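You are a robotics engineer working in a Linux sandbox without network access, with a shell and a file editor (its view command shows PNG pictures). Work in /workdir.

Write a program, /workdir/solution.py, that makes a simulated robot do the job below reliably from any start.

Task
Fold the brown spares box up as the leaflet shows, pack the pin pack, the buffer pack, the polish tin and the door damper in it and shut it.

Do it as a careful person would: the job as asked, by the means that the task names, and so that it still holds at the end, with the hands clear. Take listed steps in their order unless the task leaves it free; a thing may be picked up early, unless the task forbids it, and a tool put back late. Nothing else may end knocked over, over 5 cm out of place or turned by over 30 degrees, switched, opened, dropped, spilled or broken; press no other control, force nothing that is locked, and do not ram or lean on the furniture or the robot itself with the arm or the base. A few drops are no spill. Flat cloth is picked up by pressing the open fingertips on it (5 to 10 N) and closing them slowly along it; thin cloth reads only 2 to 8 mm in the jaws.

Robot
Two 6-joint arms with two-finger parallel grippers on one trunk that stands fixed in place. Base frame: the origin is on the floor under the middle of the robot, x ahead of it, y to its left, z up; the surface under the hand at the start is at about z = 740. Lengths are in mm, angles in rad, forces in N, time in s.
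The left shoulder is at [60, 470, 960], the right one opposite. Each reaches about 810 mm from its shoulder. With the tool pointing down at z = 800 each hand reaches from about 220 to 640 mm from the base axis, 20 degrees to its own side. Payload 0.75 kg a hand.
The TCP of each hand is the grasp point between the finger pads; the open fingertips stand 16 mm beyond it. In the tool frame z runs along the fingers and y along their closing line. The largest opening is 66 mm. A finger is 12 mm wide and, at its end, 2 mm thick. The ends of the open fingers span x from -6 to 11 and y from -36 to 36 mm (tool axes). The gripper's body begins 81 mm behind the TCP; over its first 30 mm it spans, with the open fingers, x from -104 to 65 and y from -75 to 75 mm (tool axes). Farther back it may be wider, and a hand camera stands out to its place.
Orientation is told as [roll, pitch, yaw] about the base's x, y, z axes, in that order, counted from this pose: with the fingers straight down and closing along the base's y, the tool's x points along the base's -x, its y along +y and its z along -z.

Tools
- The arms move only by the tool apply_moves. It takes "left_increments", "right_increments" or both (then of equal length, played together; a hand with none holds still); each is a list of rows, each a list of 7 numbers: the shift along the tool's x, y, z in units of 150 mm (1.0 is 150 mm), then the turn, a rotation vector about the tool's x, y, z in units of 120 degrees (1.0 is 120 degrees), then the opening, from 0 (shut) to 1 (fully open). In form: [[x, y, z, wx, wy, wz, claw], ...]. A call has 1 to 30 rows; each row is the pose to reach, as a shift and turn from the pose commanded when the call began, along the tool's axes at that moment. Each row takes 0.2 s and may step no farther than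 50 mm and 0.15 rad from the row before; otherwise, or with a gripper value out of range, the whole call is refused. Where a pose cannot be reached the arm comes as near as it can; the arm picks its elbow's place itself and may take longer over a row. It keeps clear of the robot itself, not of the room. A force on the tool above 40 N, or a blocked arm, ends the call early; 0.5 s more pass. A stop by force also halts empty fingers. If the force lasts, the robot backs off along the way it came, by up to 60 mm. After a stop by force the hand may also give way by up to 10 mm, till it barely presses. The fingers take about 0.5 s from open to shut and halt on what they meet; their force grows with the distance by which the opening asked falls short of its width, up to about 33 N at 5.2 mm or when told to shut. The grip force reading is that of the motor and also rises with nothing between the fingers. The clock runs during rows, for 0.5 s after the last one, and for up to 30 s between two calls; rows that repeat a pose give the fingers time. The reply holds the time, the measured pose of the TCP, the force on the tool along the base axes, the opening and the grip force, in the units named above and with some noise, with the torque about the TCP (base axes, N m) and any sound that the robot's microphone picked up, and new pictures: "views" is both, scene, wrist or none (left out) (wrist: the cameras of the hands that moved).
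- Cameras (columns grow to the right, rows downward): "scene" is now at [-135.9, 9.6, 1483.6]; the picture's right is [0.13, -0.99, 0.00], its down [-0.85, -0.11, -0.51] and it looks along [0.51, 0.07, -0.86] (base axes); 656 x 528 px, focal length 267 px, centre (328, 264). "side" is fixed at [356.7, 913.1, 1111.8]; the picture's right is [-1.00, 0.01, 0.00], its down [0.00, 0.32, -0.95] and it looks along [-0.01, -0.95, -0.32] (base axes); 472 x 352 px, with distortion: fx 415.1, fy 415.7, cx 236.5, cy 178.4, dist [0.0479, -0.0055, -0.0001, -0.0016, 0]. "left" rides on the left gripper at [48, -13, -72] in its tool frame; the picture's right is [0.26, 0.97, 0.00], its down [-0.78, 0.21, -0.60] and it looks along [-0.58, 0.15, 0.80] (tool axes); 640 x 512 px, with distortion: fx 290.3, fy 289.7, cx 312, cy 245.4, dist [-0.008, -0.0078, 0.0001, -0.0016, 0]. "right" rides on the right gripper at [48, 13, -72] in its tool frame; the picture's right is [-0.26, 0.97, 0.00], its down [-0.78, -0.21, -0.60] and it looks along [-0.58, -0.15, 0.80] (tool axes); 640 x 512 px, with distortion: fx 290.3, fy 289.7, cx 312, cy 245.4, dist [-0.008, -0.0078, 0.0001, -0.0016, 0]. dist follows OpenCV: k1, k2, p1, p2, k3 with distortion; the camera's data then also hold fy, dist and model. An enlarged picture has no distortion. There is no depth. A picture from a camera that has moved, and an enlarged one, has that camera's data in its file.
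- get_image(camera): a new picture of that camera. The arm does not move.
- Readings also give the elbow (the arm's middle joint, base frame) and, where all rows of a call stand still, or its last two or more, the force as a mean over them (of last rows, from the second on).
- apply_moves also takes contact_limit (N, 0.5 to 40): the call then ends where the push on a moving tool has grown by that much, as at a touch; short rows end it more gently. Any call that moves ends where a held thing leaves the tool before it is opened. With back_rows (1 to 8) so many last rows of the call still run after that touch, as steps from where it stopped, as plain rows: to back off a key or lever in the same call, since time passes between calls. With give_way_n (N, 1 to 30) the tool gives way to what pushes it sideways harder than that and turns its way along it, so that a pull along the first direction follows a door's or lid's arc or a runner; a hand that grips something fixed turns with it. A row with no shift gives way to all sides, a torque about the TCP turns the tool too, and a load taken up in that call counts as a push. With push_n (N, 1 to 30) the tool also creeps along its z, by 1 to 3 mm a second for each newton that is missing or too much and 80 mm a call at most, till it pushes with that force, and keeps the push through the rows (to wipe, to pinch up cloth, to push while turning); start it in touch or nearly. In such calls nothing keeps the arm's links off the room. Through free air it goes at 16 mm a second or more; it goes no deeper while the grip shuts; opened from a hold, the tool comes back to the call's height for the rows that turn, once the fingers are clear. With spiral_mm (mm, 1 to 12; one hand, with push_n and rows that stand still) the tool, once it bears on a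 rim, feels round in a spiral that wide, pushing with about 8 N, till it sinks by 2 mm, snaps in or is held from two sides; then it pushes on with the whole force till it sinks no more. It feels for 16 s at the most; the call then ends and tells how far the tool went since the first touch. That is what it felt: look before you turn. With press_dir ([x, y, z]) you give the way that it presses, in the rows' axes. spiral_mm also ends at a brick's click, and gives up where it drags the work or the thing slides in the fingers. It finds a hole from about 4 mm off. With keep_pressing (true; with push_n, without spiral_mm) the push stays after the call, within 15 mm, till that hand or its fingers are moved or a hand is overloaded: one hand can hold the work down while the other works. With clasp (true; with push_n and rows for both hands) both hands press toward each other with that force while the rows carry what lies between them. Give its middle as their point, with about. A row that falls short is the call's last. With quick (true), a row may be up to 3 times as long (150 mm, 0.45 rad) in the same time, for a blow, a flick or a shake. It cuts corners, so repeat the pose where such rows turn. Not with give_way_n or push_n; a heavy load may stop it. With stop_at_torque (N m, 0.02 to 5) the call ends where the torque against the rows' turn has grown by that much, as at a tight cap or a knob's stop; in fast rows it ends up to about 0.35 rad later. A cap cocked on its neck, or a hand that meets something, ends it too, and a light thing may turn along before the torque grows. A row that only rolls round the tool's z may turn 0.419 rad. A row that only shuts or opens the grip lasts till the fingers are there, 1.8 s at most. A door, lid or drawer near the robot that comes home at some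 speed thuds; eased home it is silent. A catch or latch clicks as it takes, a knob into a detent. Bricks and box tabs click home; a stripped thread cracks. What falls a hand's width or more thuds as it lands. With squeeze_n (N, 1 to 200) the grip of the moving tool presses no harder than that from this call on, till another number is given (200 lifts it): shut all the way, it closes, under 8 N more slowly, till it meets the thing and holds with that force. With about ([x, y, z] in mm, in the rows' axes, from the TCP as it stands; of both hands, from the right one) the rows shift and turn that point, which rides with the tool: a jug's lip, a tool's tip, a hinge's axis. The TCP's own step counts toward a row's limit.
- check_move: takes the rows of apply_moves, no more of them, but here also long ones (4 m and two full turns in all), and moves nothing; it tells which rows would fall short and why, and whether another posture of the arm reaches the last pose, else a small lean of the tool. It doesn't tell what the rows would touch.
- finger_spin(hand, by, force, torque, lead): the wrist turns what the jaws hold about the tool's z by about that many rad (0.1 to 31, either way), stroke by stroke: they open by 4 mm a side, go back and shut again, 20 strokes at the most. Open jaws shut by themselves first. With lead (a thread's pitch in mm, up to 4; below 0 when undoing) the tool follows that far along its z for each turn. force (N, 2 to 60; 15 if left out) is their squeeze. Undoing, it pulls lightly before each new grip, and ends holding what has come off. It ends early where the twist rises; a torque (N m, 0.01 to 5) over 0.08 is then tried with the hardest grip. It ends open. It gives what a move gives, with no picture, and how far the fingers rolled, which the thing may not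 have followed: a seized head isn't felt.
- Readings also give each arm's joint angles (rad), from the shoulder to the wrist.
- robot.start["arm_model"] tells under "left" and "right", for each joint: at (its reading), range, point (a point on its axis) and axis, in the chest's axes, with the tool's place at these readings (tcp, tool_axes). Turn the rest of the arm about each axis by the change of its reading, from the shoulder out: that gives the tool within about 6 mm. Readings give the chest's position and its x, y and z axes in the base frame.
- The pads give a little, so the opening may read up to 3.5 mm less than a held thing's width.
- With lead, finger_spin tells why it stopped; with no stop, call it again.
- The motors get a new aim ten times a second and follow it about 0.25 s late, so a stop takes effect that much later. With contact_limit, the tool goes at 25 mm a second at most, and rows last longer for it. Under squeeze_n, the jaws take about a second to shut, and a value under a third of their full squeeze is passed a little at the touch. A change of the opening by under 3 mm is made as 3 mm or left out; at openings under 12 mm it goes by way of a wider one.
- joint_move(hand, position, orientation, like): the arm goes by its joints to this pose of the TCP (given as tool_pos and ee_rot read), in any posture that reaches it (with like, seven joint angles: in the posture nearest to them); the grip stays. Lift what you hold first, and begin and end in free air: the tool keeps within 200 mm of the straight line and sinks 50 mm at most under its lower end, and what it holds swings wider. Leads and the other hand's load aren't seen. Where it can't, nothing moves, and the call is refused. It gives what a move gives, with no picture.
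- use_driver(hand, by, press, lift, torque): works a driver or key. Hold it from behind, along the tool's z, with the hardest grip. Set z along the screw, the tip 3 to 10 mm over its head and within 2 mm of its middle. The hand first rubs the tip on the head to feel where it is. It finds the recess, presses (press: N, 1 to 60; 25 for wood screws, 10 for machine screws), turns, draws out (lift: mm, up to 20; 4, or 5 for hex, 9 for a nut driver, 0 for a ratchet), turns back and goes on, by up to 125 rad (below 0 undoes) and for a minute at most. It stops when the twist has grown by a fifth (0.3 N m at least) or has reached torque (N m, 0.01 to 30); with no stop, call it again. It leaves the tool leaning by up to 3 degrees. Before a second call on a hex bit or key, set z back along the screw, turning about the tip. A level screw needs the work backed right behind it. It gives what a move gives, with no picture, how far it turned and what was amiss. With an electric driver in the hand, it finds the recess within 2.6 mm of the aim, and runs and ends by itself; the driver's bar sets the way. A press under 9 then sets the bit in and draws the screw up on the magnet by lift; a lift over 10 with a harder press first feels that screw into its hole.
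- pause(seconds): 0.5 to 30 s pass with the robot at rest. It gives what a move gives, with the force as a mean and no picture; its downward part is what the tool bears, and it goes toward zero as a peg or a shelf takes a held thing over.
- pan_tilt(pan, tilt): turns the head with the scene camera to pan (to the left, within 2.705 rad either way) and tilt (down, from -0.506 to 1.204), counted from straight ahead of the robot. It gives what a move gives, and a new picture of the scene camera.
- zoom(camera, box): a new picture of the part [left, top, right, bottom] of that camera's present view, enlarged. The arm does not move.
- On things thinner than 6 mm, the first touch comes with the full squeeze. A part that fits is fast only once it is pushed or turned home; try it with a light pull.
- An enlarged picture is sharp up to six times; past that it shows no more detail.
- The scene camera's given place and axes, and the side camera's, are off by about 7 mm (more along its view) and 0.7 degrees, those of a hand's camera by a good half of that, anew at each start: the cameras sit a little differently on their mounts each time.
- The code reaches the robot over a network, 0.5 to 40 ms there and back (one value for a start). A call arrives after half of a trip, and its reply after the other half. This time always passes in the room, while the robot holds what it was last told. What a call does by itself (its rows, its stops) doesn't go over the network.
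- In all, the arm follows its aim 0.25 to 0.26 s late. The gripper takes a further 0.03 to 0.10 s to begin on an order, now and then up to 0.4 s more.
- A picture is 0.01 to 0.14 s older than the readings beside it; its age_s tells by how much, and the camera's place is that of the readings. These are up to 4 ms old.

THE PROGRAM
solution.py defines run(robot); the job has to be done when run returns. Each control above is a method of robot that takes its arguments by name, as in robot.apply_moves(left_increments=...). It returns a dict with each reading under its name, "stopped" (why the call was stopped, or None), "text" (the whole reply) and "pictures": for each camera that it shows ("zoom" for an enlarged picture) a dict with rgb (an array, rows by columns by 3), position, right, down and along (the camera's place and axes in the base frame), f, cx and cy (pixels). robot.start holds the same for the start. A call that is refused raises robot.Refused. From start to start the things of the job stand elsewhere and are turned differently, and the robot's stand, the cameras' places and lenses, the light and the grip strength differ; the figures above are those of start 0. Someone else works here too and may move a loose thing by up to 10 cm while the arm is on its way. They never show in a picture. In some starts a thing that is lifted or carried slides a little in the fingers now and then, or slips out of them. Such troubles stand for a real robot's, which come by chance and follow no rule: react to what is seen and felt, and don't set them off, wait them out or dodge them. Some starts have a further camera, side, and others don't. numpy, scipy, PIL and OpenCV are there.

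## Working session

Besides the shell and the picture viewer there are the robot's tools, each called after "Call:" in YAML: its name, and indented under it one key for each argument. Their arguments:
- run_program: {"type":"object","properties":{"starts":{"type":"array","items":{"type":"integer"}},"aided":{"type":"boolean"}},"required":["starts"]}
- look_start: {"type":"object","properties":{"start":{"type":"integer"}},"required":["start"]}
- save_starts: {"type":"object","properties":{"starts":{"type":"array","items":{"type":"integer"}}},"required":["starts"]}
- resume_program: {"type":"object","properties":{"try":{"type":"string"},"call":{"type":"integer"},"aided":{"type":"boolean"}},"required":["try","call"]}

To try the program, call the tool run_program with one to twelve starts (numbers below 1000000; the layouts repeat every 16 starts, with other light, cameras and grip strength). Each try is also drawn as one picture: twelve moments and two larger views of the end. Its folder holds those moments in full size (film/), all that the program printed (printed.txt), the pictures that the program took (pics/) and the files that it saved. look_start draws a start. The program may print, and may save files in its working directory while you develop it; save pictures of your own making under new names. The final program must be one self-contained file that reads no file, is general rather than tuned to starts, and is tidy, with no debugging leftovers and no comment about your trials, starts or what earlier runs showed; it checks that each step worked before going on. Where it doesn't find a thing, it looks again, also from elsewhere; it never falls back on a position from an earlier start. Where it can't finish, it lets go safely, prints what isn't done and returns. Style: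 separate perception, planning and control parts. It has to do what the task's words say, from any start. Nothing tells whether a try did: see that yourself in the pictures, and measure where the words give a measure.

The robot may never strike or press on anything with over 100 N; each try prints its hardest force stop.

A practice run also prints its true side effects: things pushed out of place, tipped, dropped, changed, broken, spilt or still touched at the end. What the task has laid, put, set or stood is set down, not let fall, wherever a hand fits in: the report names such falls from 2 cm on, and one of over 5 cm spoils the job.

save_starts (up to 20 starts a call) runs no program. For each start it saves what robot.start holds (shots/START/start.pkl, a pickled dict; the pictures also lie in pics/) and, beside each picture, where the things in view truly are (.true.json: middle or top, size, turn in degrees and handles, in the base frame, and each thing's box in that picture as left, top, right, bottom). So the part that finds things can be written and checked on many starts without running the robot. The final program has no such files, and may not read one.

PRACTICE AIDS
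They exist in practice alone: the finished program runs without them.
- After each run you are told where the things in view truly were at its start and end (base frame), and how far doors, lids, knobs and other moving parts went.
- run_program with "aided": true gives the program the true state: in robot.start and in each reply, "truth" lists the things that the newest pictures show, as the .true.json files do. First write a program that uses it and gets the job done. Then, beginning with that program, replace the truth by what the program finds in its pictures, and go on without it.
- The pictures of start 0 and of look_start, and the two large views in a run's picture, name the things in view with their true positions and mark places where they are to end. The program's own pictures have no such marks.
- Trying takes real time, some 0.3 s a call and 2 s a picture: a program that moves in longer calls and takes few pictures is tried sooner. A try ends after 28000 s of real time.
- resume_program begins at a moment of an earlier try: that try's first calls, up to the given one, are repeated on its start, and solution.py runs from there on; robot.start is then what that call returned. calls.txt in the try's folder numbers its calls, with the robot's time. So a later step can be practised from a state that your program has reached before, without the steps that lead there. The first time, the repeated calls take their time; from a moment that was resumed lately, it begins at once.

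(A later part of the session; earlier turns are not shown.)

```bash
cd /workdir && sed -n 330,720p src/e_job.py
```

```text
        sight, kind, others = self.sight, KINDS[name], self.others(name)
        for reach in (80, 80, 400):
            guess, score = best_match(sight.table(), self.room, kind, near, (reach, reach), others)
            spot = vec(*(guess.p if score > 0.45 else near)[:2], TABLE + 25)
            arm = self.left if spot[1] > -60 else self.right
            pictures = [sight.zoom([spot - 70, spot + 70]),
                        *(self.view_from(arm, p, R) for p, R in closer_views(arm, self.room, spot))]
            self.withdraw()
            tumbled = (fit_flat(pictures, self.room, kind, spot, others)
                       or fit_tumbled(pictures, self.room, self.box, kind, spot, others))
            if tumbled:
                return tumbled
        raise Trouble(f"the {name} is not to be seen")

    def nudge(self, name, tumbled):
        """Moves a thing along with a fingertip, so that it lies down if it stands or leans; tells where to."""
        hands, arm = self.hands, self.left if tumbled.p[1] > -60 else self.right
        start, end, force = plan_nudge(self.room, self.box, tumbled, self.obstacles(name))
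        ahead, way = level(start - arm.shoulder), level(end - start)
        R = stance(arm, [start, end, start + Z * 70], ahead, 0, way * np.copysign(1, way @ cross(Z, ahead)))
        self.travel({arm: Aim(vec(*start[:2], TABLE + 115), R, 0)})
        hands.move({arm: [Aim(start + Z * 2 * force)]})
        self.arrive(arm)
        if force:
            self.touch_down({arm: start}, force)
        hands.move({arm: [Aim(vec(*end[:2], arm.aim.p[2]), F=force * (way / 2 - Z))]}, step=5, rest=1)
        return end

    # Folding

    def lean_on(self, holder, push):
        """The holding hand's push, with a level part that takes up that of the other hand."""
        return [Aim(F=Z * holder.aim.F[2] + push)]

    def catch_edge(self, arm, holder, cut, length, lean, push):
        """Sets the outer finger on the table and presses it against a panel's edge; tells where it finds them."""
        hands = self.hands
        hands.settle(arm)
        hands.move({arm: [cut.aim(length + 5, -1.5, lean), Aim(F=-3 * Z)]}, step=4, rest=2)
        hands.bear(arm, 5, tries=2)
        z = cut.outer_finger(arm)[1]
        hands.move({arm: [cut.aim(length, z, lean, push=(0, -5)), cut.aim(length, z, lean, push=(-push, -4))],
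                    holder: self.lean_on(holder, cut.n * push * 0.6)}, step=3, rest=2)
        return vec(cut.outer_finger(arm)[0] - length, z)

    def ease_off(self, arm, holder):
        self.hands.move({arm: [Aim(F=ZERO)], holder: self.lean_on(holder, ZERO)})
        arm.rebase()

    def raise_panel(self, arm, holder, cut, angle, length, lean, pushes):
        """Drags a panel up by its edge; a flat one is first bent a little, so that the finger gets under it."""
        hands = self.hands
        self.travel({arm: cut.aim(length + 5, 110, lean)})
        if angle > 16:
            # From the head, a panel that is raised by a little can look like one that is raised by much.
            hands.move({arm: [cut.aim(*(polar(length, 18) + (10, -13)), lean)]})
            hands.settle(arm, within=2)
            hands.move({arm: [cut.aim(*(polar(length, a) - (3, 13)), lean, push=(-4, 1))
                              for a in (18, 31, 44, 57, 70)]}, step=4)
            return
        hands.move({arm: [cut.aim(length + 5, 12, lean)]})
        found = self.catch_edge(arm, holder, cut, length, lean, pushes[0])
        hands.move({arm: [cut.aim(*(found + polar(length, a)), lean, push=(-pushes[0], up))
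                          for a, up in ((0, 1), (8, 2), (16, 1), (24, 0), (31, -1))]}, step=3)
        self.ease_off(arm, holder)
        hands.move({arm: [Aim(arm.aim.p + Z * 8), cut.aim(length + 9, length * 0.65, lean),
                          cut.aim(length + 5, 12, lean)]}, step=10)
        found = self.catch_edge(arm, holder, cut, length, lean, pushes[1])
        hands.move({arm: [cut.aim(*(found + vec(d, z) * length), lean, push=(-pushes[1] * share, 0))
                          for d, z, share in LIFT]}, step=3 + length / 80)

    def crease(self, name, cut, length, top, seconds, leans=(6, 6)):
        """Folds a panel past upright with the right hand, so that it stays about upright when it springs back."""
        hands, arm, holder = self.hands, self.right, self.left
        radius, force = length - 8, 7.8

        def arc(angle, w, push=0.0):
            return cut.aim(*polar(radius, angle), np.interp(angle, (80, 125), leans), w, polar(push, angle + 90))

        cut.slanted(arm, length - 25, leans[0])
        self.raise_panel(arm, holder, cut, self.angle(name), length, leans[0], (16, 16))
        hands.move({arm: [arc(90, OPEN, force), arc(min(top, 112), 50, force)],
                    holder: self.lean_on(holder, cut.n * force * 0.6)}, step=5)
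        last = 0
        for _ in range(8):
            now = np.degrees(np.arctan2(*cut.outer_finger(arm)[::-1])) % 360 + 1
            if now > top - 3 or norm(arm.force) > 27:
                break
            force, last = min(force + min(4, (top - now) / 4) * (now < last + 8), 22), now
            hands.move({arm: [arc(min(top, now + 17), 32, force)],
                        holder: self.lean_on(holder, cut.n * min(12, 0.7 * polar(force, now)[1]))}, step=5, rest=2)
        if seconds:
            hands.wait(seconds)
        hands.move({arm: [arc(angle, 32) for angle in (150, 125, 100, 80, 60) if angle < top],
                    holder: self.lean_on(holder, ZERO)}, step=6)
        hands.rise(arm)

    def fold_sides(self):
        """The sides must stand upright by themselves, or their ears stand too high for the front wall."""
        for side in ("far", "near"):
            self.persist(lambda: self.angle(side + " side") > 85.5, lambda: self.fold_side(side),
                         {side + " side": 120}, {side + " front ear": 20}, {side + " back ear": 20}, tries=5)

    def fold_side(self, side):
        box, s = self.bring(side + " side"), SIGN[side]
        point = box.at(-38 * s, -18, CARD / 2)
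        toward = -Y if side == "near" else level(point - self.left.shoulder)
        self.press(self.left, point, stance(self.left, [point, point + Z * 70], toward, 38), 18)
        top = (149 if side == "near" else 145) + 6 * (self.angle(side + " side") > 70)
        self.crease(side + " side", Section(box.at(96.5 * s, 0), box.U * s, X), 51, top, 6)

    def fold_ears(self):
        for side, (end, least) in product(("near", "far"), (("back", 82), ("front", 58))):
            name = f"{side} {end} ear"
            self.persist(lambda: self.angle(name) > least, lambda: self.fold_ear(side, end), {name: 125})

    def ear_aims(self, arm, side):
        """Aims at this hand's end of a side wall: d of the inner finger from the wall, e along the wall."""
        box = self.box
        corner = box.at(96.5 * SIGN[side], -78.2 * arm.side)
        inward, along = -box.U * SIGN[side], box.V * arm.side

        def axes(tilt):
            return frame(along * tan(tilt) - Z, -inward * np.sign(inward @ X) * arm.side)

        tilt = least_tilt(arm, [corner + inward * 15 + along * e + Z * z for e, z in ((40, 30), (30, 100))], axes, 22)
        return tilt, lambda d, e, w, z=30: Aim(corner + inward * (d - w / 2) + along * e + Z * z, axes(tilt), w)

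    def fold_ear(self, side, end):
        """One hand grips the side wall; the other sweeps the ear round and pinches it towards the wall."""
        hands = self.hands
        self.bring(side + " ears")
        arm, holder = hands.both if end == "front" else hands.both[::-1]
        (_, at), (tilt, grip) = self.ear_aims(arm, side), self.ear_aims(holder, side)
        e = 22 + 24 * tan(tilt + 20) if end == "front" else 30
        angle = self.angle(f"{side} {end} ear")
        outside = polar(59, min(angle, 0))[1] - 20
        self.travel({arm: at(outside, -34, 4, 100), holder: grip(17, e, 44, 100)})
        self.sight.confirm(self.box)
        hands.move({holder: [grip(17, e, 44, 27)]})
        hands.settle(holder)
        if hands.grip(holder, FULL_GRIP, grip(0, e, 0, 27)) < 0.8:
            raise Trouble("the fingers missed the side wall")
        hands.move({arm: [at(outside, -34, 4)]})
        hands.settle(arm, within=2)
        hands.move({arm: [at(-20, -34, 4), at(10, -36, 30), at(27, -22, 50), at(33, 0, 54), at(31, 28, 44)]}, step=6)
        d = (26 if end == "front" else 18) - 6 * (angle > 35)
        hands.move({arm: [at(d + 3, 30, d + 6), at(d, 30, d + 2)]}, step=3, rest=3)
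        hands.wait(4)
        hands.move({arm: [at(28, 28, 36), at(30, 27, 42, 100)]}, step=10)
        hands.move({holder: [grip(12, e, 24, 27), grip(12, e - 6, 24, 100)]})

    def fold_front(self):
        hinges = {"front wall": 95, "wall top": 100}, {"wall top": 100, "inner wall": 110}
        self.persist(lambda: self.angle("front wall") > 24, self.raise_front_wall, *hinges, tries=4)
        self.persist(lambda: self.box.locked, self.roll_front_wall, *hinges, tries=4)

    def hold_base(self):
        """Presses the base down with the right hand; tells the section across the front wall's hinge."""
        box = self.bring("walls")
        point = box.at(0, 52, CARD / 2)
        self.press(self.right, point, stance(self.right, [point], -box.V, 42), 18)
        return Section(box.at(0, -81.5), -box.V, Y)

    def raise_front_wall(self):
        hands, arm, holder, cut = self.hands, self.left, self.right, self.hold_base()
        self.raise_panel(arm, holder, cut, self.angle("front wall"), 107, 12, (14, 10))
        hands.move({arm: [cut.aim(8, 91, 12, push=(-4, 0))]}, step=5, rest=5)
        hands.move({arm: [cut.aim(100, 85, 12)], holder: self.lean_on(holder, ZERO)})

    def roll_front_wall(self):
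        hands, arm, cut, clicks = self.hands, self.left, self.hold_base(), self.hands.clicks
        rolled = self.angle("wall top") + self.angle("inner wall")
        if rolled > 50 and self.angle("front wall") + rolled > 130:
            self.straddle_front_wall(cut)
            way = [cut.aim(*aim) for aim in REROLL]
        else:
            self.bend_wall_top(cut)
            way = [cut.aim(*aim, finger=-1) for aim in ROLL]
        try:
            self.roll_inner_wall(way)
            self.pinch_inner_wall(cut)
            self.ease_tabs_in()
        finally:
            hands.relax(arm)
            hands.move({arm: [Aim(w=OPEN)]}, rest=2)
            hands.move({arm: [Aim(arm.aim.p + Z * 10)]}, squeeze_n=FULL_GRIP)
        hands.rise(arm)
        self.seat_tabs(clicks)

    def bend_wall_top(self, cut):
        """Pushes the inner wall's edge until the front wall meets the ears and its top bends over them."""
        hands, arm = self.hands, self.left
        d, z = cut.place(self.box.on("inner wall", 0, -188.5))
        self.travel({arm: cut.aim(d + 22, 125, 23, 30, finger=-1)})
        hands.move({arm: [cut.aim(d + 22, z - 24, 23, 30, finger=-1)]})
        hands.settle(arm, within=2)
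        hands.move({arm: [cut.aim(d - 10, z - 12, 23, 40, (-2, 2), -1),
                          *(cut.aim(*aim, finger=-1) for aim in UPRIGHT)]}, step=6)
        hands.move({arm: [cut.aim(*aim, finger=-1) for aim in BEND]}, step=4)

    def straddle_front_wall(self, cut):
        """Sets a partly rolled wall upright with the outer finger; one that still stands may spring back any time."""
        hands, arm = self.hands, self.left
        first = min(self.angle("front wall"), 50) - 15
        self.travel({arm: cut.aim(polar(46, first)[0] + 8, 110, 45, 54)})
        hands.move({arm: [cut.aim(*polar(46, first) + (8, 0), 45, 54)]})
        hands.settle(arm, within=2)
        hands.move({arm: [cut.aim(*polar(43, angle) + 1, 45, 50, (-3, 1)) for angle in np.linspace(first, 85, 4)]},
                   step=4)

    def roll_inner_wall(self, way):
        """Rolls the inner wall over the ears; that it comes off a finger on the way does no harm."""
        for aim in way:
            with suppress(Slip):
                self.hands.move({self.left: [aim]}, step=4, rest=1)
            if norm(self.left.force) > 32:
                raise Trouble("the inner wall sticks")

    def pinch_inner_wall(self, cut):
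        """Pinches the inner wall to the front wall, lifting it a little, so that its tabs slide over the base."""
        hands, arm = self.hands, self.left
        for _ in range(3):
            z = cut.place(arm.pose()[0])[1]
            for squeeze, pull, lift in PINCH:
                hands.move({arm: [cut.aim(-4, z + lift, 0, 0, (pull, 0))]}, rest=6, squeeze_n=squeeze)
                if arm.width < 14:
                    return
            hands.relax(arm)
            hands.move({arm: [Aim(w=34)]}, rest=2)
            arm.rebase()
            hands.move({arm: [cut.aim(-25, 4, 0, 34, (2, 0), -1)]}, step=4, rest=1)
        raise Trouble("the inner wall does not close")

    def ease_tabs_in(self):
        """Bears down on the pinched wall and lets the grip off by degrees, so that the tabs find their slots."""
        hands, arm, clicks = self.hands, self.left, self.hands.clicks
        for squeeze in (18, 10, 7, 5, 3):
            if hands.clicks == clicks:
                hands.move({arm: [Aim()]}, rest=6, squeeze_n=squeeze)
                hands.bear(arm, 14)

    def seat_tabs(self, clicks):
        """Presses on the front wall until its tabs are home in their slots; their click tells that they hold."""
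        hands, arm, box = self.hands, self.left, self.box
        point = box.at(0, -77, 54)
        self.travel({arm: Aim(point + Z * 45, stance(arm, [point, point + Z * 45], box.V, 5), 0)})
        hands.move({arm: [Aim(point + Z * 10)]})
        self.touch_down({arm: point}, 16)
        if hands.clicks == clicks:
            hands.bear(arm, 24)
        if hands.clicks > clicks:
            self.box = box.folded(LOCKED)

    def fold_back(self):
        self.persist(lambda: self.angle("back wall") > 14, self.raise_back_wall, {"back wall": 90, "lid": 60})

    def raise_back_wall(self):
        hands, arm, holder, length = self.hands, self.right, self.left, 246.4
        box = self.bring("walls")
        point = box.at(30, -5, CARD / 2)
        self.press(holder, point, stance(holder, [point, point + Z * 70], box.V, 20, cross(box.V, Z)), 20)
        cut = Section(box.at(-30, 81.6), box.V, Y)
        self.travel({arm: cut.aim(length + 5, 110, 12)})
        hands.move({arm: [cut.aim(length + 5, 12, 12)]})
        found = self.catch_edge(arm, holder, cut, length, 12, 13) + (51, 0)
        hands.move({arm: [cut.aim(*(found + polar(length - 51, a)), 12, push=polar(2, a + 90) - polar(13, a))
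                          for a in (0, 5, 10, 16, 22, 27, 31)]}, step=6)
        self.ease_off(arm, holder)
        hands.move({arm: [cut.aim(length + 15, 90, 12), cut.aim(length + 15, 8, 40)]})
        self.swing_up(cut, length, 198, 103, rest=2)

    def swing_up(self, cut, length, radius, top, rest):
        """Gets the outer finger under the lid's raised edge, swings the lid up and lets it back."""
        hands, arm = self.hands, self.right
        hands.settle(arm, within=2)
        hands.move({arm: [cut.aim(length - 10, 4, 40),
                          *(cut.aim(*(polar(length, a) - polar(length - radius + more, 47)), 40)
                            for a, more in ((11, 7), (20, 5), (33, 3), (47, 0)))]}, step=10)
        hands.move({arm: [cut.aim(*polar(radius, a), lean) for a, lean in ((58, 35), (70, 30), (85, 22), (top, 21))]},
                   step=12, rest=rest)
        hands.move({arm: [cut.aim(*polar(radius + more, a), lean) for more, a, lean in
                          ((13, 80, 22), (11, 65, 30), (8, 50, 35), (18, 38, 40), (290 - radius, 35, 40))]})

    # Packing

    def pack(self):
        self.find(KINDS)
        reason = "it did not work"
        for _ in range(3 * len(KINDS)):
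            waiting = [name for name in KINDS if not self.packed(name)]
            if not waiting:
                return
            try:
                self.pack_one(min(waiting, key=self.turn_of))
            except Trouble as trouble:
                reason = str(trouble)
            self.look()
            self.find(KINDS)
        raise Trouble(reason)

    def turn_of(self, name):
        """First what lies amiss in the box, then what the right hand has to take; the back row before the front."""
        return name in self.loose(), self.hemmed_in(name), self.left_takes(name), -KINDS[name].place[1]

    def left_takes(self, name):
        thing = self.things[name]
        return thing.p[1] > -20 or next(grasps(self.right, self.room, thing, []), None) is None

    def pack_one(self, name):
        arm = self.left if self.left_takes(name) else self.right
        box = self.bring(arm.name + " packs")
        thing = self.things[name]
        plan = plan_carry(arm, self.room, thing, self.obstacles(name), places_inside(box, thing, self.others(name)),
                          24 if arm.side > 0 else 48)
        if plan:
            self.carry(arm, name, *plan)
        else:
            self.set_aside(name, needed_area(box, box))

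    # The lid

    def fold_lid(self):
        lying = {"back wall": 60, "lid": 40}
        self.persist(lambda: self.angle("flap") > 38, self.fold_flap, lying, {"flap": 120})
        for side in ("far", "near"):
            name = side + " wing"
            self.persist(lambda: self.angle(name) > 86, lambda: self.fold_wing(side), lying, {name: 135})

    def hold_lid(self, u, v, toward, least):
        """Presses the lid flat on the table with the left hand."""
        box, arm = self.box, self.left
        point, start = box.at(u, v, CARD / 2), box.on("lid", u, v, 25)
        toward = level(point - arm.shoulder) if toward is None else toward
        R = stance(arm, [point, start + Z * 30], toward, least, -np.sign(u) * toward)
        self.travel({arm: Aim(vec(*start[:2], max(start[2] + 20, TABLE + 110)), R, 0)})
        self.sight.confirm(box)
        self.hands.move({arm: [Aim(start)]})
        self.hands.settle(arm, within=2)
        way = [box.folded({name: self.angle(name) * share for name in ("back wall", "lid")}).on("lid", u, v)
               for share in (1, 0.8, 0.6, 0.4, 0.2)]
        self.hands.move({arm: [*(Aim(p) for p in way if p[2] > point[2] + 9), Aim(point + Z * 9)]}, step=8)
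        self.touch_down({arm: point}, 18)
        self.box = box.folded({"back wall": 0, "lid": 0})

    def fold_flap(self):
        """The flap is creased less than the rest: its spring against the front wall keeps the lid shut."""
        box = self.bring("flap")
        self.hold_lid(45, 200, None, 27)
        self.crease("flap", Section(box.at(-45, 285.4), box.V, Y), 42.6, 102, 0, leans=(8, 20))

    def fold_wing(self, side):
        box, s = self.bring(side + " wing"), SIGN[side]
        if side == "near":
            # The farther the hand reaches, the more it tilts and the more room it needs behind the ears.
            beyond = max(0, box.p[0] - 400)
            self.hold_lid(0.4 * beyond - 42, 206 + beyond / 6, -Y, 32)
        else:
            self.hold_lid(42, 202, None, 27)
        self.crease(side + " wing", Section(box.at(92.3 * s, 225), box.U * s, X), 42.7, 157, 6)

    def lid_angle(self):
        return self.angle("back wall") + self.angle("lid")

    def is_shut(self):
        return self.angle("back wall") > 82 and self.lid_angle() > 175

    def shut(self):
        self.persist(self.is_shut, lambda: self.press_lid() if self.lid_angle() > 140 else self.shut_lid(),
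                     *LID_HINGES, tries=4)

    def press_lid(self):
        """Presses a lid home whose flap has gone in part of the way."""
        point = self.box.at(0, -55, 54)
        self.press(self.left, point, stance(self.left, [point], self.box.V, 35, -self.box.V), 10)
        self.hands.wait(8)
        self.let_go_of_lid()

    def let_go_of_lid(self):
        """Eases the left hand off the lid, and gives the lid time to show whether it stays shut."""
        hands = self.hands
        hands.relax(self.left)
        hands.move({self.left: [Aim(self.left.aim.p + Z * 25)]}, step=4)
        hands.wait(5)

    def hold_front(self):
        """Presses the front wall down with the left hand; tells the section across the back wall's hinge."""
        box = self.bring("lid")
        point = box.at(0, -79, 54)
        self.press(self.left, point, stance(self.left, [point], box.V, 35, -box.V), 15)
        return Section(box.at(0, 81.6, CARD / 2), box.V, Y)
```

```bash
cd /workdir && cat src/c_control.py
```

```text
# ---------------------------------------------------------------- control

OPEN = 66.0
TIP = vec(2, 0, 16)
DOWN = np.diag([-1.0, 1.0, -1.0])
JOINTS = [0, 1, 3, 4, 5, 6]
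STIFFNESS = vec(160, 185, 310, 70, 150, 15)
REACH = 582.0

# The point between the fingertips, the tool's axes, the opening and the push; None leaves one as it is.
Aim = namedtuple("Aim", "p R w F", defaults=(None,) * 4)


class Chain:
    """Kinematics of one arm, up to the point between the fingertips."""

    def __init__(self, model, chest):
        self.home = np.array(model["at"])[JOINTS]
        self.limits = np.array(model["range"])[JOINTS].T
        self.points = np.array(model["point"])[JOINTS] + chest
        self.axes = np.array([unit(axis) for axis in np.array(model["axis"])[JOINTS]])
        self.tool = squared_up(np.array(model["tool_axes"]).T)
        self.tip = np.array(model["tcp"]) + chest + self.tool @ TIP

    def links(self, q):
        R, t = np.eye(3), ZERO
        points, axes = [], []
        for point, axis, angle in zip(self.points, self.axes, q - self.home):
            points.append(R @ point + t)
            axes.append(R @ axis)
            Q = spin(axis, angle)
            R, t = R @ Q, t + R @ (point - Q @ point)
        return R @ self.tip + t, R @ self.tool, np.array(points), np.array(axes)

    def pose(self, q):
        return self.links(q)[:2]

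    def jacobian(self, q):
        p, R, points, axes = self.links(q)
        return p, R, np.vstack([np.cross(axes, p - points).T, axes.T])

    def solve(self, p, R, seed):
        q, weight = np.array(seed, float), vec(1, 1, 1, 200, 200, 200)
        for _ in range(60):
            at, Q, J = self.jacobian(q)
            error = np.r_[p - at, to_vector(R @ Q.T)] * weight
            if np.abs(error).max() < 0.02:
                break
            J = J * weight[:, None]
            step = np.linalg.solve(J.T @ J + 4 * np.eye(6), J.T @ error)
            q += step * min(1, 0.4 / np.abs(step).max())
        return q, np.abs(error).max()

    def slack(self, q):
        """By how much the command must lead each joint to move it down and up its scale."""
        p, R, P, axes = self.links(q)
        masses = [((P[1] + P[2]) / 2, 0.8), ((P[2] + P[3]) / 2, 0.4), ((P[3] + P[4]) / 2, 0.25),
                  (P[5], 0.1), (p + R @ vec(-17, 0, -126), 0.6)]
        load = [sum(axes[j] @ cross(c - P[j], -Z) * m * 0.00981 for c, m in masses[j - 1:]) for j in (1, 2)]
        return vec(-3, -9 - 5.7 * load[0], -3 - 3.3 * load[1], -2, -6, -5) / 1000, vec(3, -3, 0, 4, 5, 4) / 1000


class Arm:
    """One arm: its readings, the errors of its joints and camera, and what it was last told."""

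    def __init__(self, start, name):
        self.name, self.side = name, 1 if name == "left" else -1
        chest = vec(*start["chest position"])
        self.shoulder = chest + vec(60, 470 * self.side, 0)
        self.chain = Chain(start["arm_model"][name], chest)
        self.errors = np.zeros(12)
        self.read(start)
        self.sent, self.claw = self.q, min(OPEN, self.width)
        self.rebase()

    @property
    def offset(self):
        return self.errors[:6]

    def read(self, reply):
        self.q = np.array(reply[self.name + "_joint angles"])[JOINTS]
        self.force = np.array(reply[self.name + "_wrist_force"])
        self.width = reply[self.name + "_width"]

    def pose(self):
        return self.chain.pose(self.q + self.offset)

    def camera(self, picture, q, errors):
        """The true place of the hand's camera, given the one that the readings tell."""
        (p0, R0), (p1, R1) = self.chain.pose(q), self.chain.pose(q + errors[:6])
        return p1 + R1 @ (R0.T @ (picture.p - p0) + errors[6:9]), R1 @ R0.T @ picture.R @ to_matrix(errors[9:])

    def rebase(self):
        self.aim = Aim(*self.pose(), self.claw, ZERO)

    def to_wrist(self, p, R):
        return p - R @ (TIP + 200 * Z) - self.shoulder

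    def reaches(self, p, R, reach=REACH):
        """Whether a pose lies within that reach of the wrist, and the shoulder has play left to bear down."""
        wrist = self.to_wrist(p, R)
        stretch = norm(wrist)
        return 240 < stretch < reach and np.degrees(np.arcsin(wrist[2] / stretch) + np.arccos(stretch / 606)) > 13.5

    def within_reach(self, p, R, reach=596):
        """The point itself, or else the nearest at its height that the arm reaches."""
        wrist = self.to_wrist(p, R)
        return p - level(wrist) * max(0, norm(wrist[:2]) - np.sqrt(max(reach ** 2 - wrist[2] ** 2, 0)))

    def joints(self, p, R, seed):
        q, miss = self.chain.solve(p, R, seed + self.offset)
        if miss > 1 or q[2] < 0:
            raise Trouble(f"a pose is out of the {self.name} arm's reach")
        return q - self.offset

    def posture(self, p, R):
        """The joint angles for a pose, with the elbow up and the forearm not turned over."""
        options = []
        for roll in (0, 2, -2):
            q, miss = self.chain.solve(p, R, vec(0.7, 0.33, 1.72, 0, 0.89, roll))
            q[5] = (q[5] + np.pi) % (2 * np.pi) - np.pi
            options.append((miss + abs(q[3]) + 10 * (q[2] < 0), q - self.offset))
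        return min(options, key=lambda option: option[0])[1]

    def strain(self, q, F):
        """How far the commands must lie beyond the joints to push with the force F."""
        return self.chain.jacobian(q + self.offset)[2][:3].T @ F / 1000 / STIFFNESS

    def plan(self, aims, step, swing):
        """Joint commands and openings that lead through the aims in spite of friction."""
        last, rows = self.aim, []
        q = self.joints(last.p, last.R, self.q)
        reached = q if last.F.any() else self.q
        base = self.sent - self.strain(q, last.F)
        for aim in aims:
            aim = Aim(*[old if new is None else new for old, new in zip(last, aim)])
            w = to_vector(last.R.T @ aim.R)
            n = int(np.ceil(max(norm(aim.p - last.p) / step, norm(w) / swing, norm(aim.F - last.F) / 5, 0.01)))
            for f in np.arange(1, n + 1) / n:
                q = self.joints(last.p + f * (aim.p - last.p), last.R @ to_matrix(f * w), q)
                change = q - reached
                moves = np.abs(change) > vec(1, 1, 1.5, 3, 3, 4) / 1000
                low, high = self.chain.slack(q)
                new = np.where(moves, q + np.where(change > 0, high, low), base)
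                strain = self.strain(q, last.F + f * (aim.F - last.F))
                if moves[1] and abs(new[1] - base[1] - change[1]) > 0.015:
                    # The shoulder turns back: its slack is taken up in a row of its own.
                    base[1] = new[1] - change[1]
                    rows.append((base + strain, rows[-1][1] if rows else last.w))
                base, reached = new, np.where(moves, q, reached)
                rows.append((base + strain, last.w + f * (aim.w - last.w)))
            last = aim
        self.aim = last
        return rows

    def route(self, p, R, w=None, floor=lambda p: 0):
        """Aims along a line that keeps above the floor, with the wrist turning the way its joints allow."""
        first, last = self.joints(self.aim.p, self.aim.R, self.q), self.posture(p, R)
        n = int(max(np.abs(last - first).max() / 0.13, norm(p - self.aim.p) / 38)) + 1
        aims = []
        for f in np.arange(1, n) / n:
            at, Q = self.aim.p + f * (p - self.aim.p), self.chain.pose(first + f * (last - first) + self.offset)[1]
            at[2] = max(at[2], floor(at))
            aims.append(Aim(self.within_reach(at, Q), Q))
        return aims + [Aim(p, R, w)]


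class Hands:
    """Moves both arms, keeping count of the poses that they were told."""

    def __init__(self, robot):
        self.robot = robot
        self.left, self.right = self.both = [Arm(robot.start, name) for name in ("left", "right")]
        self.adrift = True
        self.clicks = 0

    def take(self, reply):
        for arm in self.both:
            if arm.name + "_joint angles" in reply:
                arm.read(reply)
        self.clicks += sum(line.count("click") for line in reply["text"].splitlines() if "heard" in line)
        return reply

    def wait(self, seconds):
        self.take(self.robot.pause(seconds=seconds))

    def resync(self):
        """After a stop, tells each arm its aim outright, so that the count of what it was told is true again."""
        for arm in self.both if self.adrift else ():
            q = arm.posture(arm.aim.p, arm.aim.R)
            p, R = arm.chain.pose(q)
            self.take(self.robot.joint_move(hand=arm.name, position=(p - R @ TIP).tolist(),
                                            orientation=Rotation.from_matrix(R @ DOWN).as_euler("xyz").tolist(),
                                            like=np.insert(q, 2, 0).tolist()))
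            arm.sent = q
        self.adrift = False

    @staticmethod
    def divided(arm, script):
        """The commands within the joints' limits, in steps that the robot accepts."""
        rows, q0, w0 = [], arm.sent, arm.claw
        for q, w in script:
            q = np.clip(q, arm.chain.limits[0] + 0.03, arm.chain.limits[1] - 0.03)
            (p0, R0), (p1, R1) = arm.chain.pose(q0), arm.chain.pose(q)
            n = int(np.ceil(max(norm(p1 - p0) / 43, norm(to_vector(R0.T @ R1)) / 0.14, 0.01)))
            rows += [(q0 + (q - q0) * i / n, w0 + (w - w0) * i / n) for i in range(1, n + 1)]
            q0, w0 = q, w
        return rows

    @staticmethod
    def increments(arm, rows):
        p0, R0 = arm.chain.pose(arm.sent)
        poses = [(*arm.chain.pose(q), w) for q, w in rows]
        return [np.r_[R0.T @ (p - R @ TIP - p0 + R0 @ TIP) / 150, to_vector(R0.T @ R) / np.radians(120),
                      np.clip(w / OPEN, 0, 1)].tolist() for p, R, w in poses]

    def play(self, scripts, rest=0, **options):
        """Sends joint commands as rows, followed by so many rows at rest."""
        scripts = {arm: self.divided(arm, script) for arm, script in scripts.items()}
        count = max(map(len, scripts.values())) + rest
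        for first in range(0, count, 30):
            parts = {arm: [rows[min(i, len(rows) - 1)] for i in range(first, min(first + 30, count))]
                     for arm, rows in scripts.items()}
            call = {arm.name + "_increments": self.increments(arm, rows) for arm, rows in parts.items()}
            reply = self.take(self.robot.apply_moves(**call, **options))
            for arm, rows in parts.items():
                arm.sent, arm.claw = rows[-1]
            astray = [arm for arm in self.both if reply["stopped"] or f"{arm.name} hand out of reach" in reply["text"]]
            if astray:
                self.adrift = True
                for arm in astray:
                    arm.sent = arm.q
                    arm.rebase()
                reason = reply["stopped"] or "a hand fell short of its aim"
                raise (Slip if "left the tool" in reason else Trouble)(reason)

    def move(self, paths, step=20, swing=0.1, **options):
        self.play({arm: arm.plan(aims, step, swing) for arm, aims in paths.items()}, **options)

    def settle(self, *arms, within=1.0):
        """Takes out what error friction has left."""
        for _ in range(4):
            scripts = {}
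            for arm in arms:
                if norm(arm.pose()[0] - arm.aim.p) > within:
                    error = arm.joints(arm.aim.p, arm.aim.R, arm.q) - arm.q
                    low, high = arm.chain.slack(arm.q)
                    lead = np.where(error > 0, np.maximum(high, arm.sent - arm.q), np.minimum(low, arm.sent - arm.q))
                    moves = np.abs(error) > vec(1, 1, 1.5, 3, 3, 6) / 1000
                    scripts[arm] = [(np.where(moves, arm.q + lead + error, arm.sent), arm.claw)]
            if scripts:
                self.play(scripts)

    def grip(self, arm, squeeze, aim=Aim(w=0)):
        """Shuts the fingers; tells their opening once they have come to rest."""
        self.move({arm: [aim]}, rest=3, squeeze_n=squeeze)
        for _ in range(6):
            before = arm.width
            self.wait(0.5)
            if before - arm.width < 0.6:
                break
        return arm.width

    def bear(self, arm, force, tries=4):
        """Makes a fingertip that rests on something press straight down with this force."""
        for _ in range(tries):
            error = arm.force - force * Z
            if abs(error[2]) < 3 and norm(error[:2]) < 6:
                break
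            error *= (0.6, 0.6, 0.9)
            self.play({arm: [(arm.sent + arm.strain(arm.q, error * min(1, 12 / norm(error))), arm.claw)]}, rest=2)
        arm.aim = arm.aim._replace(p=arm.pose()[0], F=-force * Z)

    def relax(self, *arms):
        pushing = [arm for arm in arms if arm.aim.F.any()]
        if pushing:
            self.move({arm: [Aim(F=ZERO)] for arm in pushing})
        for arm in arms:
            arm.rebase()

    def rise(self, *arms, height=TABLE + 115):
        self.relax(*arms)
        paths = {arm: [Aim(arm.within_reach(vec(*arm.aim.p[:2], height), arm.aim.R))]
                 for arm in arms if arm.aim.p[2] < height - 10}
        if paths:
            self.move(paths)
```

```bash
cd /workdir && sed -n 720,900p src/e_job.py; sed -n 140,232p src/a_model.py; cat dev/build.sh; ls runs | tail -20
```

```text
        return Section(box.at(0, 81.6, CARD / 2), box.V, Y)

    def shut_lid(self):
        """Starts from a lid that lies flat, with the ears, the flap and the wings folded as they should be."""
        self.persist(lambda: self.lid_angle() < 30, self.flatten_lid, *LID_HINGES)
        self.look(*({f"{side} {part}": 135} for side, part in product(SIGN, ("back ear", "wing"))))
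        self.fold_ears()
        self.fold_lid()
        cut = self.hold_front()
        self.raise_lid(cut)
        self.close_lid(cut)
        self.box = self.box.folded({"back wall": 89, "lid": 92, "flap": 86, "near back ear": 90, "far back ear": 90})

    def flatten_lid(self):
        """Draws a lid that has sprung up back by its flap; bent as it is, its wings would catch on the ears."""
        hands, arm, cut, box = self.hands, self.right, self.hold_front(), self.box
        d, z = cut.place(box.on("flap", 0, 328))
        self.travel({arm: cut.aim(d - 22, z + 25, 27, 0)})
        hands.move({arm: [cut.aim(d - 22, z - 25, 27, 0)]})
        way = [box.folded({name: self.angle(name) * share for name in SAGGING}).on("lid", 0, 268)
               for share in np.linspace(1, 0.05, 8)]
        hands.move({arm: [cut.aim(*cut.place(p), lean, 0) for p, lean in zip(way, np.linspace(27, 5, 8))]}, step=12)
        self.touch_down({arm: box.at(0, 268, CARD / 2)}, 8)
        hands.wait(6)

    def raise_lid(self, cut):
        """Lifts the lid a little by its flap, so that a finger gets under it, and swings it up."""
        hands, arm, length = self.hands, self.right, 203.8
        self.travel({arm: cut.aim(length + 30, 110, 15, 50, finger=0)})
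        hands.move({arm: [cut.aim(length + 7, 30, 15, 50, finger=0)]})
        hands.settle(arm, within=2)
        if hands.grip(arm, FULL_GRIP) < 0.8:
            raise Trouble("the fingers missed the flap")
        hands.move({arm: [cut.aim(length - 1, 56, 6, 0), cut.aim(length - 13, 86, -3, 0)]}, step=8)
        hands.move({arm: [Aim(w=50)]}, rest=2)
        hands.move({arm: [cut.aim(length - 13, 130, 5, finger=0), cut.aim(length + 35, 90, 25),
                          cut.aim(length + 30, 8, 40)]})
        self.swing_up(cut, length, 158, 102, rest=8)

    def close_lid(self, cut):
        """The right hand spans the lid's hinge and bends the lid down, while the left one tucks the flap in."""
        hands, box, arm, helper = self.hands, self.box, self.right, self.left

        def on_lid(back, lid, along, off, w=0):
            place = polar(51, back) + polar(along, back + lid) + polar(off, back + lid - 90)
            return cut.aim(*place, 45, w, finger=-1)

        def astride(lid, push):
            return cut.aim(1.4, 41, 99 - lid, push=push)

        def on_flap(flap):
            return Aim(box.folded({"back wall": 90, "lid": 60, "flap": flap}).on("flap", 0, 318.4, -3.3))

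        self.travel({arm: on_lid(20, 0, 190, 3.5)})
        hands.move({arm: [on_lid(30, 5, 130, 15)]})
        hands.move({arm: [on_lid(back, 10, along, 3.5) for back, along in ((45, 110), (70, 75), (90, 66))]}, step=10)
        hands.move({arm: [on_lid(90, 25, 64, 3, OPEN), on_lid(90, 45, 61, 2, OPEN), astride(55, (-2, -2))]}, step=6)
        hands.relax(helper)
        hands.move({helper: [Aim(box.at(0, -110, 70)), Aim(box.at(0, -110, 115))]}, step=12)
        hands.move({arm: [astride(60, (-3, -3))]}, step=6)
        hands.settle(helper)
        hands.move({helper: [on_flap(flap) for flap in (45, 65, 85)]}, step=5)
        hands.move({helper: [on_flap(103)._replace(F=box.V * 3)], arm: [astride(60, (-7, -3))]}, step=5, rest=1)
        for lid, v, z in TUCK:
            hands.move({arm: [astride(lid, (-7, -3))], helper: [Aim(box.at(0, v, z))]}, step=4)
        hands.move({helper: [Aim(box.at(0, -95, 68), F=ZERO)], arm: [astride(83, (-3, -5))]}, step=8)
        hands.move({helper: [Aim(box.at(0, -95, 100)), Aim(box.at(0, -55, 95))], arm: [astride(88, (-3, -6))]}, step=8)
        hands.move({helper: [Aim(box.at(0, -55, 62))], arm: [astride(91, (-3, -3))]}, step=6)
        self.touch_down({helper: box.at(0, -55, 54)}, 10)
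        hands.wait(8)
        hands.relax(arm)
        hands.move({arm: [cut.aim(10, 50, 8), cut.aim(10, 80, 8)]}, step=6)
        self.let_go_of_lid()


def run(robot):
    job = Job(robot)
    steps = job.steps()
    for number, (_, step) in enumerate(steps):
        try:
            step()
        except (Trouble, robot.Refused) as trouble:
            print(f"Stopped: {trouble}. Not done: {', '.join(name for name, _ in steps[number:])}.")
            try:
                job.withdraw()
            except (Trouble, robot.Refused):
                print("The hands could not be taken clear.")
            return
    print("The box is folded, packed and shut.")


PANELS = die_cut()
RIMS = {name: rim(panel.outline, (-CARD / 2, CARD / 2)) for name, panel in PANELS.items()}


def carried_by(name):
    """A panel and all those that move with it."""
    return [name] + [part for other, panel in PANELS.items() if panel.parent == name for part in carried_by(other)]


class Box:
    """The pose of the base and the angle of each hinge."""

    def __init__(self, p, R, angles=None):
        self.p, self.R = p, R
        self.U, self.V = R[:, 0], R[:, 1]
        self.yaw = np.degrees(np.arctan2(R[1, 0], R[0, 0]))
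        self.angles = {name: 0.0 for name in PANELS} | (angles or {})
        self.frames = {None: (R, p)}
        for name, panel in PANELS.items():
            Q, t = self.frames[panel.parent]
            fold = turn(cross(panel.outward, Z), self.angles[name])
            self.frames[name] = Q @ fold, t + Q @ (panel.hinge - fold @ panel.hinge)

    @property
    def locked(self):
        return LOCKED.items() <= self.angles.items()

    def moves(self, name):
        return not (self.locked and name in LOCKED)

    def placed(self, x, y, yaw):
        return Box(vec(x, y, TABLE + CARD / 2), turn(Z, yaw), self.angles)

    def folded(self, angles):
        return Box(self.p, self.R, self.angles | angles)

    def nudged(self, change, hinges):
        """Shifted and turned by the first six numbers, with the hinges bent by the others."""
        angles = {name: self.angles[name] + by for name, by in zip(hinges, change[6:])}
        return Box(self.p + change[:3], to_matrix(np.radians(change[3:6])) @ self.R, self.angles | angles)

    def at(self, u, v, z=0.0):
        """A point in the axes of the base, with z counted from its underside."""
        return self.p + self.R @ vec(u, v, z - CARD / 2)

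    def on(self, name, u, v, off=0.0):
        """Where a point of the flat blank is now, off the middle of the card towards its inner face."""
        Q, t = self.frames[name]
        return Q @ vec(u, v, off) + t

    def local(self, p):
        return self.R.T @ (p - self.p) + Z * CARD / 2

    def corners(self, name):
        return np.array([self.on(name, u, v) for u, v in PANELS[name].outline])

    def edges(self, names=PANELS):
        points = [RIMS[name][0] @ self.frames[name][0].T + self.frames[name][1] for name in names]
        return np.vstack(points), np.vstack([RIMS[name][1] @ self.frames[name][0].T for name in names])

    def first_hit(self, eye, targets):
        """Where each ray first meets the card, as a share of the way to its target."""
        nearest = np.full(len(targets), np.inf)
        for name, panel in PANELS.items():
            Q, t = self.frames[name]
            start, rays = (eye - t) @ Q, (targets - eye) @ Q
            sides = np.roll(panel.outline, -1, 0) - panel.outline
            inward = np.c_[-sides[:, 1], sides[:, 0]]
            bounds = np.sum(inward * panel.outline, 1)
            for z in (-CARD / 2, CARD / 2):
                share = (z - start[2]) / (rays[:, 2] + 1e-9)
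                inside = ((start[:2] + rays[:, :2] * share[:, None]) @ inward.T >= bounds - 0.01).all(1)
                nearest = np.where(inside & (share > 0), np.minimum(nearest, share), nearest)
        return nearest


FLAT = Box(ZERO, np.eye(3))
# Creasing a side wall hard may bend its ears backward, down to this angle.
LEAST = {name: -60 if name.endswith(" ear") else 0 for name in PANELS}
# The hinges that go on giving way under the lid's weight.
SAGGING = ("back wall", "lid")
# The hinges that are fixed once the tabs are in their slots.
LOCKED = {"front wall": 90, "wall top": 85, "inner wall": 95, "near side": 89, "far side": 89,
          "near front ear": 90, "far front ear": 90}

# Each thing's size, its length with what sticks out at either end, how far its colour runs down its sides,
# and its place in the box: u, v and the turn of its long side from v.
Kind = namedtuple("Kind", "length width height span colour band place")
KINDS = {"polish tin": Kind(47, 47, 19, 47, "red", 7, (-37, 41, 0)),
         "pin pack": Kind(62, 40, 20, 62, "blue", 20, (-37, -22, 0)),
         "buffer pack": Kind(55, 36, 18, 55, "green", 18, (37, -24, 0)),
#!/bin/bash
# build.sh final | build.sh LAST [trace function names] [trace panel names,comma separated]
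cd /workdir; cat src/[a-e]_*.py > solution.py
if [ "$1" != final ]; then cat dev/tail.py >> solution.py; echo "STATES='$STATES'.split(); SPLIT=${SPLIT:-1}; TRACE_V=${TV:--100}; LOUD=${LOUD:-0}; LAST=${1:-7}; TRACE='$2'.split(); TRACE_PANELS=[n for n in '$3'.split(',') if n]" >> solution.py; echo "HOOK = r'''$HOOK'''" >> solution.py; fi
python3 -c "import ast;ast.parse(open('solution.py').read())" && wc -l solution.py
103_start220
103_start221
103_start222
103_start223
104_start222
105_start222
106_start222
107_start222
108_start224
108_start225
108_start226
108_start227
108_start228
108_start229
108_start230
108_start232
108_start233
108_start236
108_start237
108_start238
```

```bash
cd /workdir && grep -n "def follow" -A48 src/b_sight.py; sed -n 405,470p runs/108_start232/calls.txt | cut -c1-220; grep -n "" runs/108_start232/log.txt | tail -40 | cut -c1-260
```

```text
409:    def follow(self, box, *changed):
410-        """The box as it is now; changed gives sets of hinges that may have moved, with their greatest angles."""
411-        changed = [hinges for hinges in changed if all(map(box.moves, hinges))]
412-        for _ in range(3):
413-            picture = self.close_up(box.folded({name: 0 for hinges in changed for name in hinges}))
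414-            seen = align(picture, box, ON_TABLE, (24, 16, 10, 6, 4, 3))[0]
415-            for hinges in changed:
416-                seen = read_hinges(picture, seen, hinges)
417-            bent = [name for name in PANELS
418-                    if abs(seen.angles[name]) > 4 and any(name in group for group in (SAGGING, *changed))]
419-            seen, fitting, share = align(picture, seen, ON_TABLE, (8, 5, 4, 3), bent)
420-            if fitting > 60 and share > 0.55:
421-                return seen
422-            box = self.search(box)
423-        raise Trouble("the box is not to be seen")
424-
425-    def confirm(self, box, hinges=(), within=8):
426-        """Makes sure that the box has not been moved while the hands were on their way; tells its exact place."""
427-        seen, fitting, share = align(self.close_up(box), box, ON_TABLE, (12, 8, 5, 3), hinges)
428-        if share < 0.4 or (fitting > 40 and norm(seen.p - box.p) + 2 * abs(wrap(seen.yaw - box.yaw)) > within):
429-            raise Trouble("the box has moved")
430-        return seen if fitting > 40 else box
405 687.3 s apply_moves
406 689.3 s apply_moves
407 693.9 s apply_moves
408 693.9 s zoom
409 704.8 s pause
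410 704.9 s zoom
411 709.9 s apply_moves
412 709.9 s zoom
413 711.2 s apply_moves
414 711.9 s apply_moves
415 712.6 s apply_moves
416 714.6 s apply_moves
417 715.7 s apply_moves
418 719.0 s apply_moves
419 720.3 s apply_moves
420 724.1 s apply_moves
421 727.1 s apply_moves
422 729.1 s apply_moves
423 730.2 s apply_moves
424 731.5 s apply_moves
425 732.9 s apply_moves
426 734.2 s apply_moves
427 735.5 s apply_moves
428 736.9 s apply_moves
429 739.6 s apply_moves
430 741.8 s apply_moves
431 743.9 s apply_moves
432 745.8 s apply_moves
433 746.9 s apply_moves
434 748.1 s apply_moves
435 749.2 s apply_moves
436 751.1 s apply_moves
437 752.3 s apply_moves
438 753.0 s apply_moves
439 754.9 s apply_moves
440 759.3 s apply_moves
441 760.1 s joint_move
442 760.8 s joint_move
443 760.9 s zoom
444 773.6 s pause
445 773.7 s zoom
446 778.5 s apply_moves
447 778.5 s zoom
448 779.8 s apply_moves
449 780.5 s apply_moves
450 782.3 s apply_moves
451 783.4 s apply_moves
452 786.4 s apply_moves
453 787.9 s apply_moves
454 791.9 s apply_moves
455 793.4 s apply_moves
456 795.3 s apply_moves
457 796.6 s apply_moves
458 797.9 s apply_moves
459 799.3 s apply_moves
460 800.4 s apply_moves
461 802.3 s apply_moves
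462 804.5 s apply_moves
463 805.6 s apply_moves
464 806.7 s apply_moves
465 808.7 s apply_moves
466 810.6 s apply_moves
467 812.5 s apply_moves
468 814.5 s apply_moves
469 815.6 s apply_moves
470 817.5 s apply_moves
4:   mark 65 far
5:   #66 carry l pin pack (456,81)->(370,216) tilt 0 roll 0
6:   #86 drag (427,-202,183)->(352,-65)
7:   #106 drag (368,-86,181)->(352,-65)
8:   #119 carry l door damper (530,129)->(554,216) tilt 0 roll 0
9:      crease far side 135@7 168@7
10:   #183 see (357,-71,180) fs 28
11:   mark 184 far
12:      crease far side 121@7 142@7
13:   #204 see (358,-76,180) fs 87 ffe -12 fbe -12
14:   mark 205 near
15:   #206 drag (358,-76,180)->(456,-65)
16:      crease near side 117@7 140@7 150@7
17:   #257 see (457,-70,179) ns 92 nfe -29 nbe -30 fs 87 ffe -12 fbe -12
18:STEP 2 fold the ears in call 258 t 440
19:   mark 259 near back
20:   #279 see (457,-70,180) ns 92 nfe -29 nbe 93 fs 87 ffe -12 fbe -12
21:   mark 280 near front
22:   #298 see (459,-70,179) ns 92 nbe 93 fs 87 ffe -12 fbe -12
23:   mark 299 far back
24:   #300 carry l buffer pack (467,182)->(450,268) tilt 0 roll 0
25:   #318 drag (459,-71,179)->(388,-65)
26:   #351 see (393,-66,181) ns 92 nbe 93 fs 87 ffe -12 fbe 93
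27:   mark 352 far front
28:   #373 see (394,-66,181) ns 92 nbe 93 fs 87 ffe 94 fbe 93
29:   truth 
30:STEP 3 roll the front wall in call 374 t 633
31:   #408 see (397,-62,181) FW 38 top 11 ns 92 nbe 93 fs 87 ffe 94 fbe 93
32:   mark 409
33:   #436 heard: click, click
34:   #438 stopped in row 1 (right hand): the force on the tool passed its limit at 40 N (the readings are from after the stop); the commanded pose is now the measured one
35:   #438 TROUBLE stopped in row 1 (right hand): the force on the tool passed its limit at 40 N (the reading @ roll_front_wall:1819 _crease:2219
36:   #443 see (402,-59,181) FW 89 top 86 IW 94 ns 92 nbe 93 fs 87 ffe 94 fbe 93
37:   mark 444
38:   #481 see (404,-57,180) FW 89 top 86 IW 94 ns 92 nbe 93 fs 87 ffe 94 fbe 93
39:   mark 482
40:   #522 see (407,-55,180) FW 89 top 90 IW 93 ns 92 nbe 93 fs 87 ffe 94 fbe 93
41:   mark 523
42:   #561 see (414,-54,180) FW 89 top 84 IW 99 ns 92 nbe 93 fs 87 ffe 94 fbe 93
43:FAILED 3 stopped in row 1 (right hand): the force on the tool passed its limit at 40 N (the readings are from after the stop); the commanded pose is now the measured one
```

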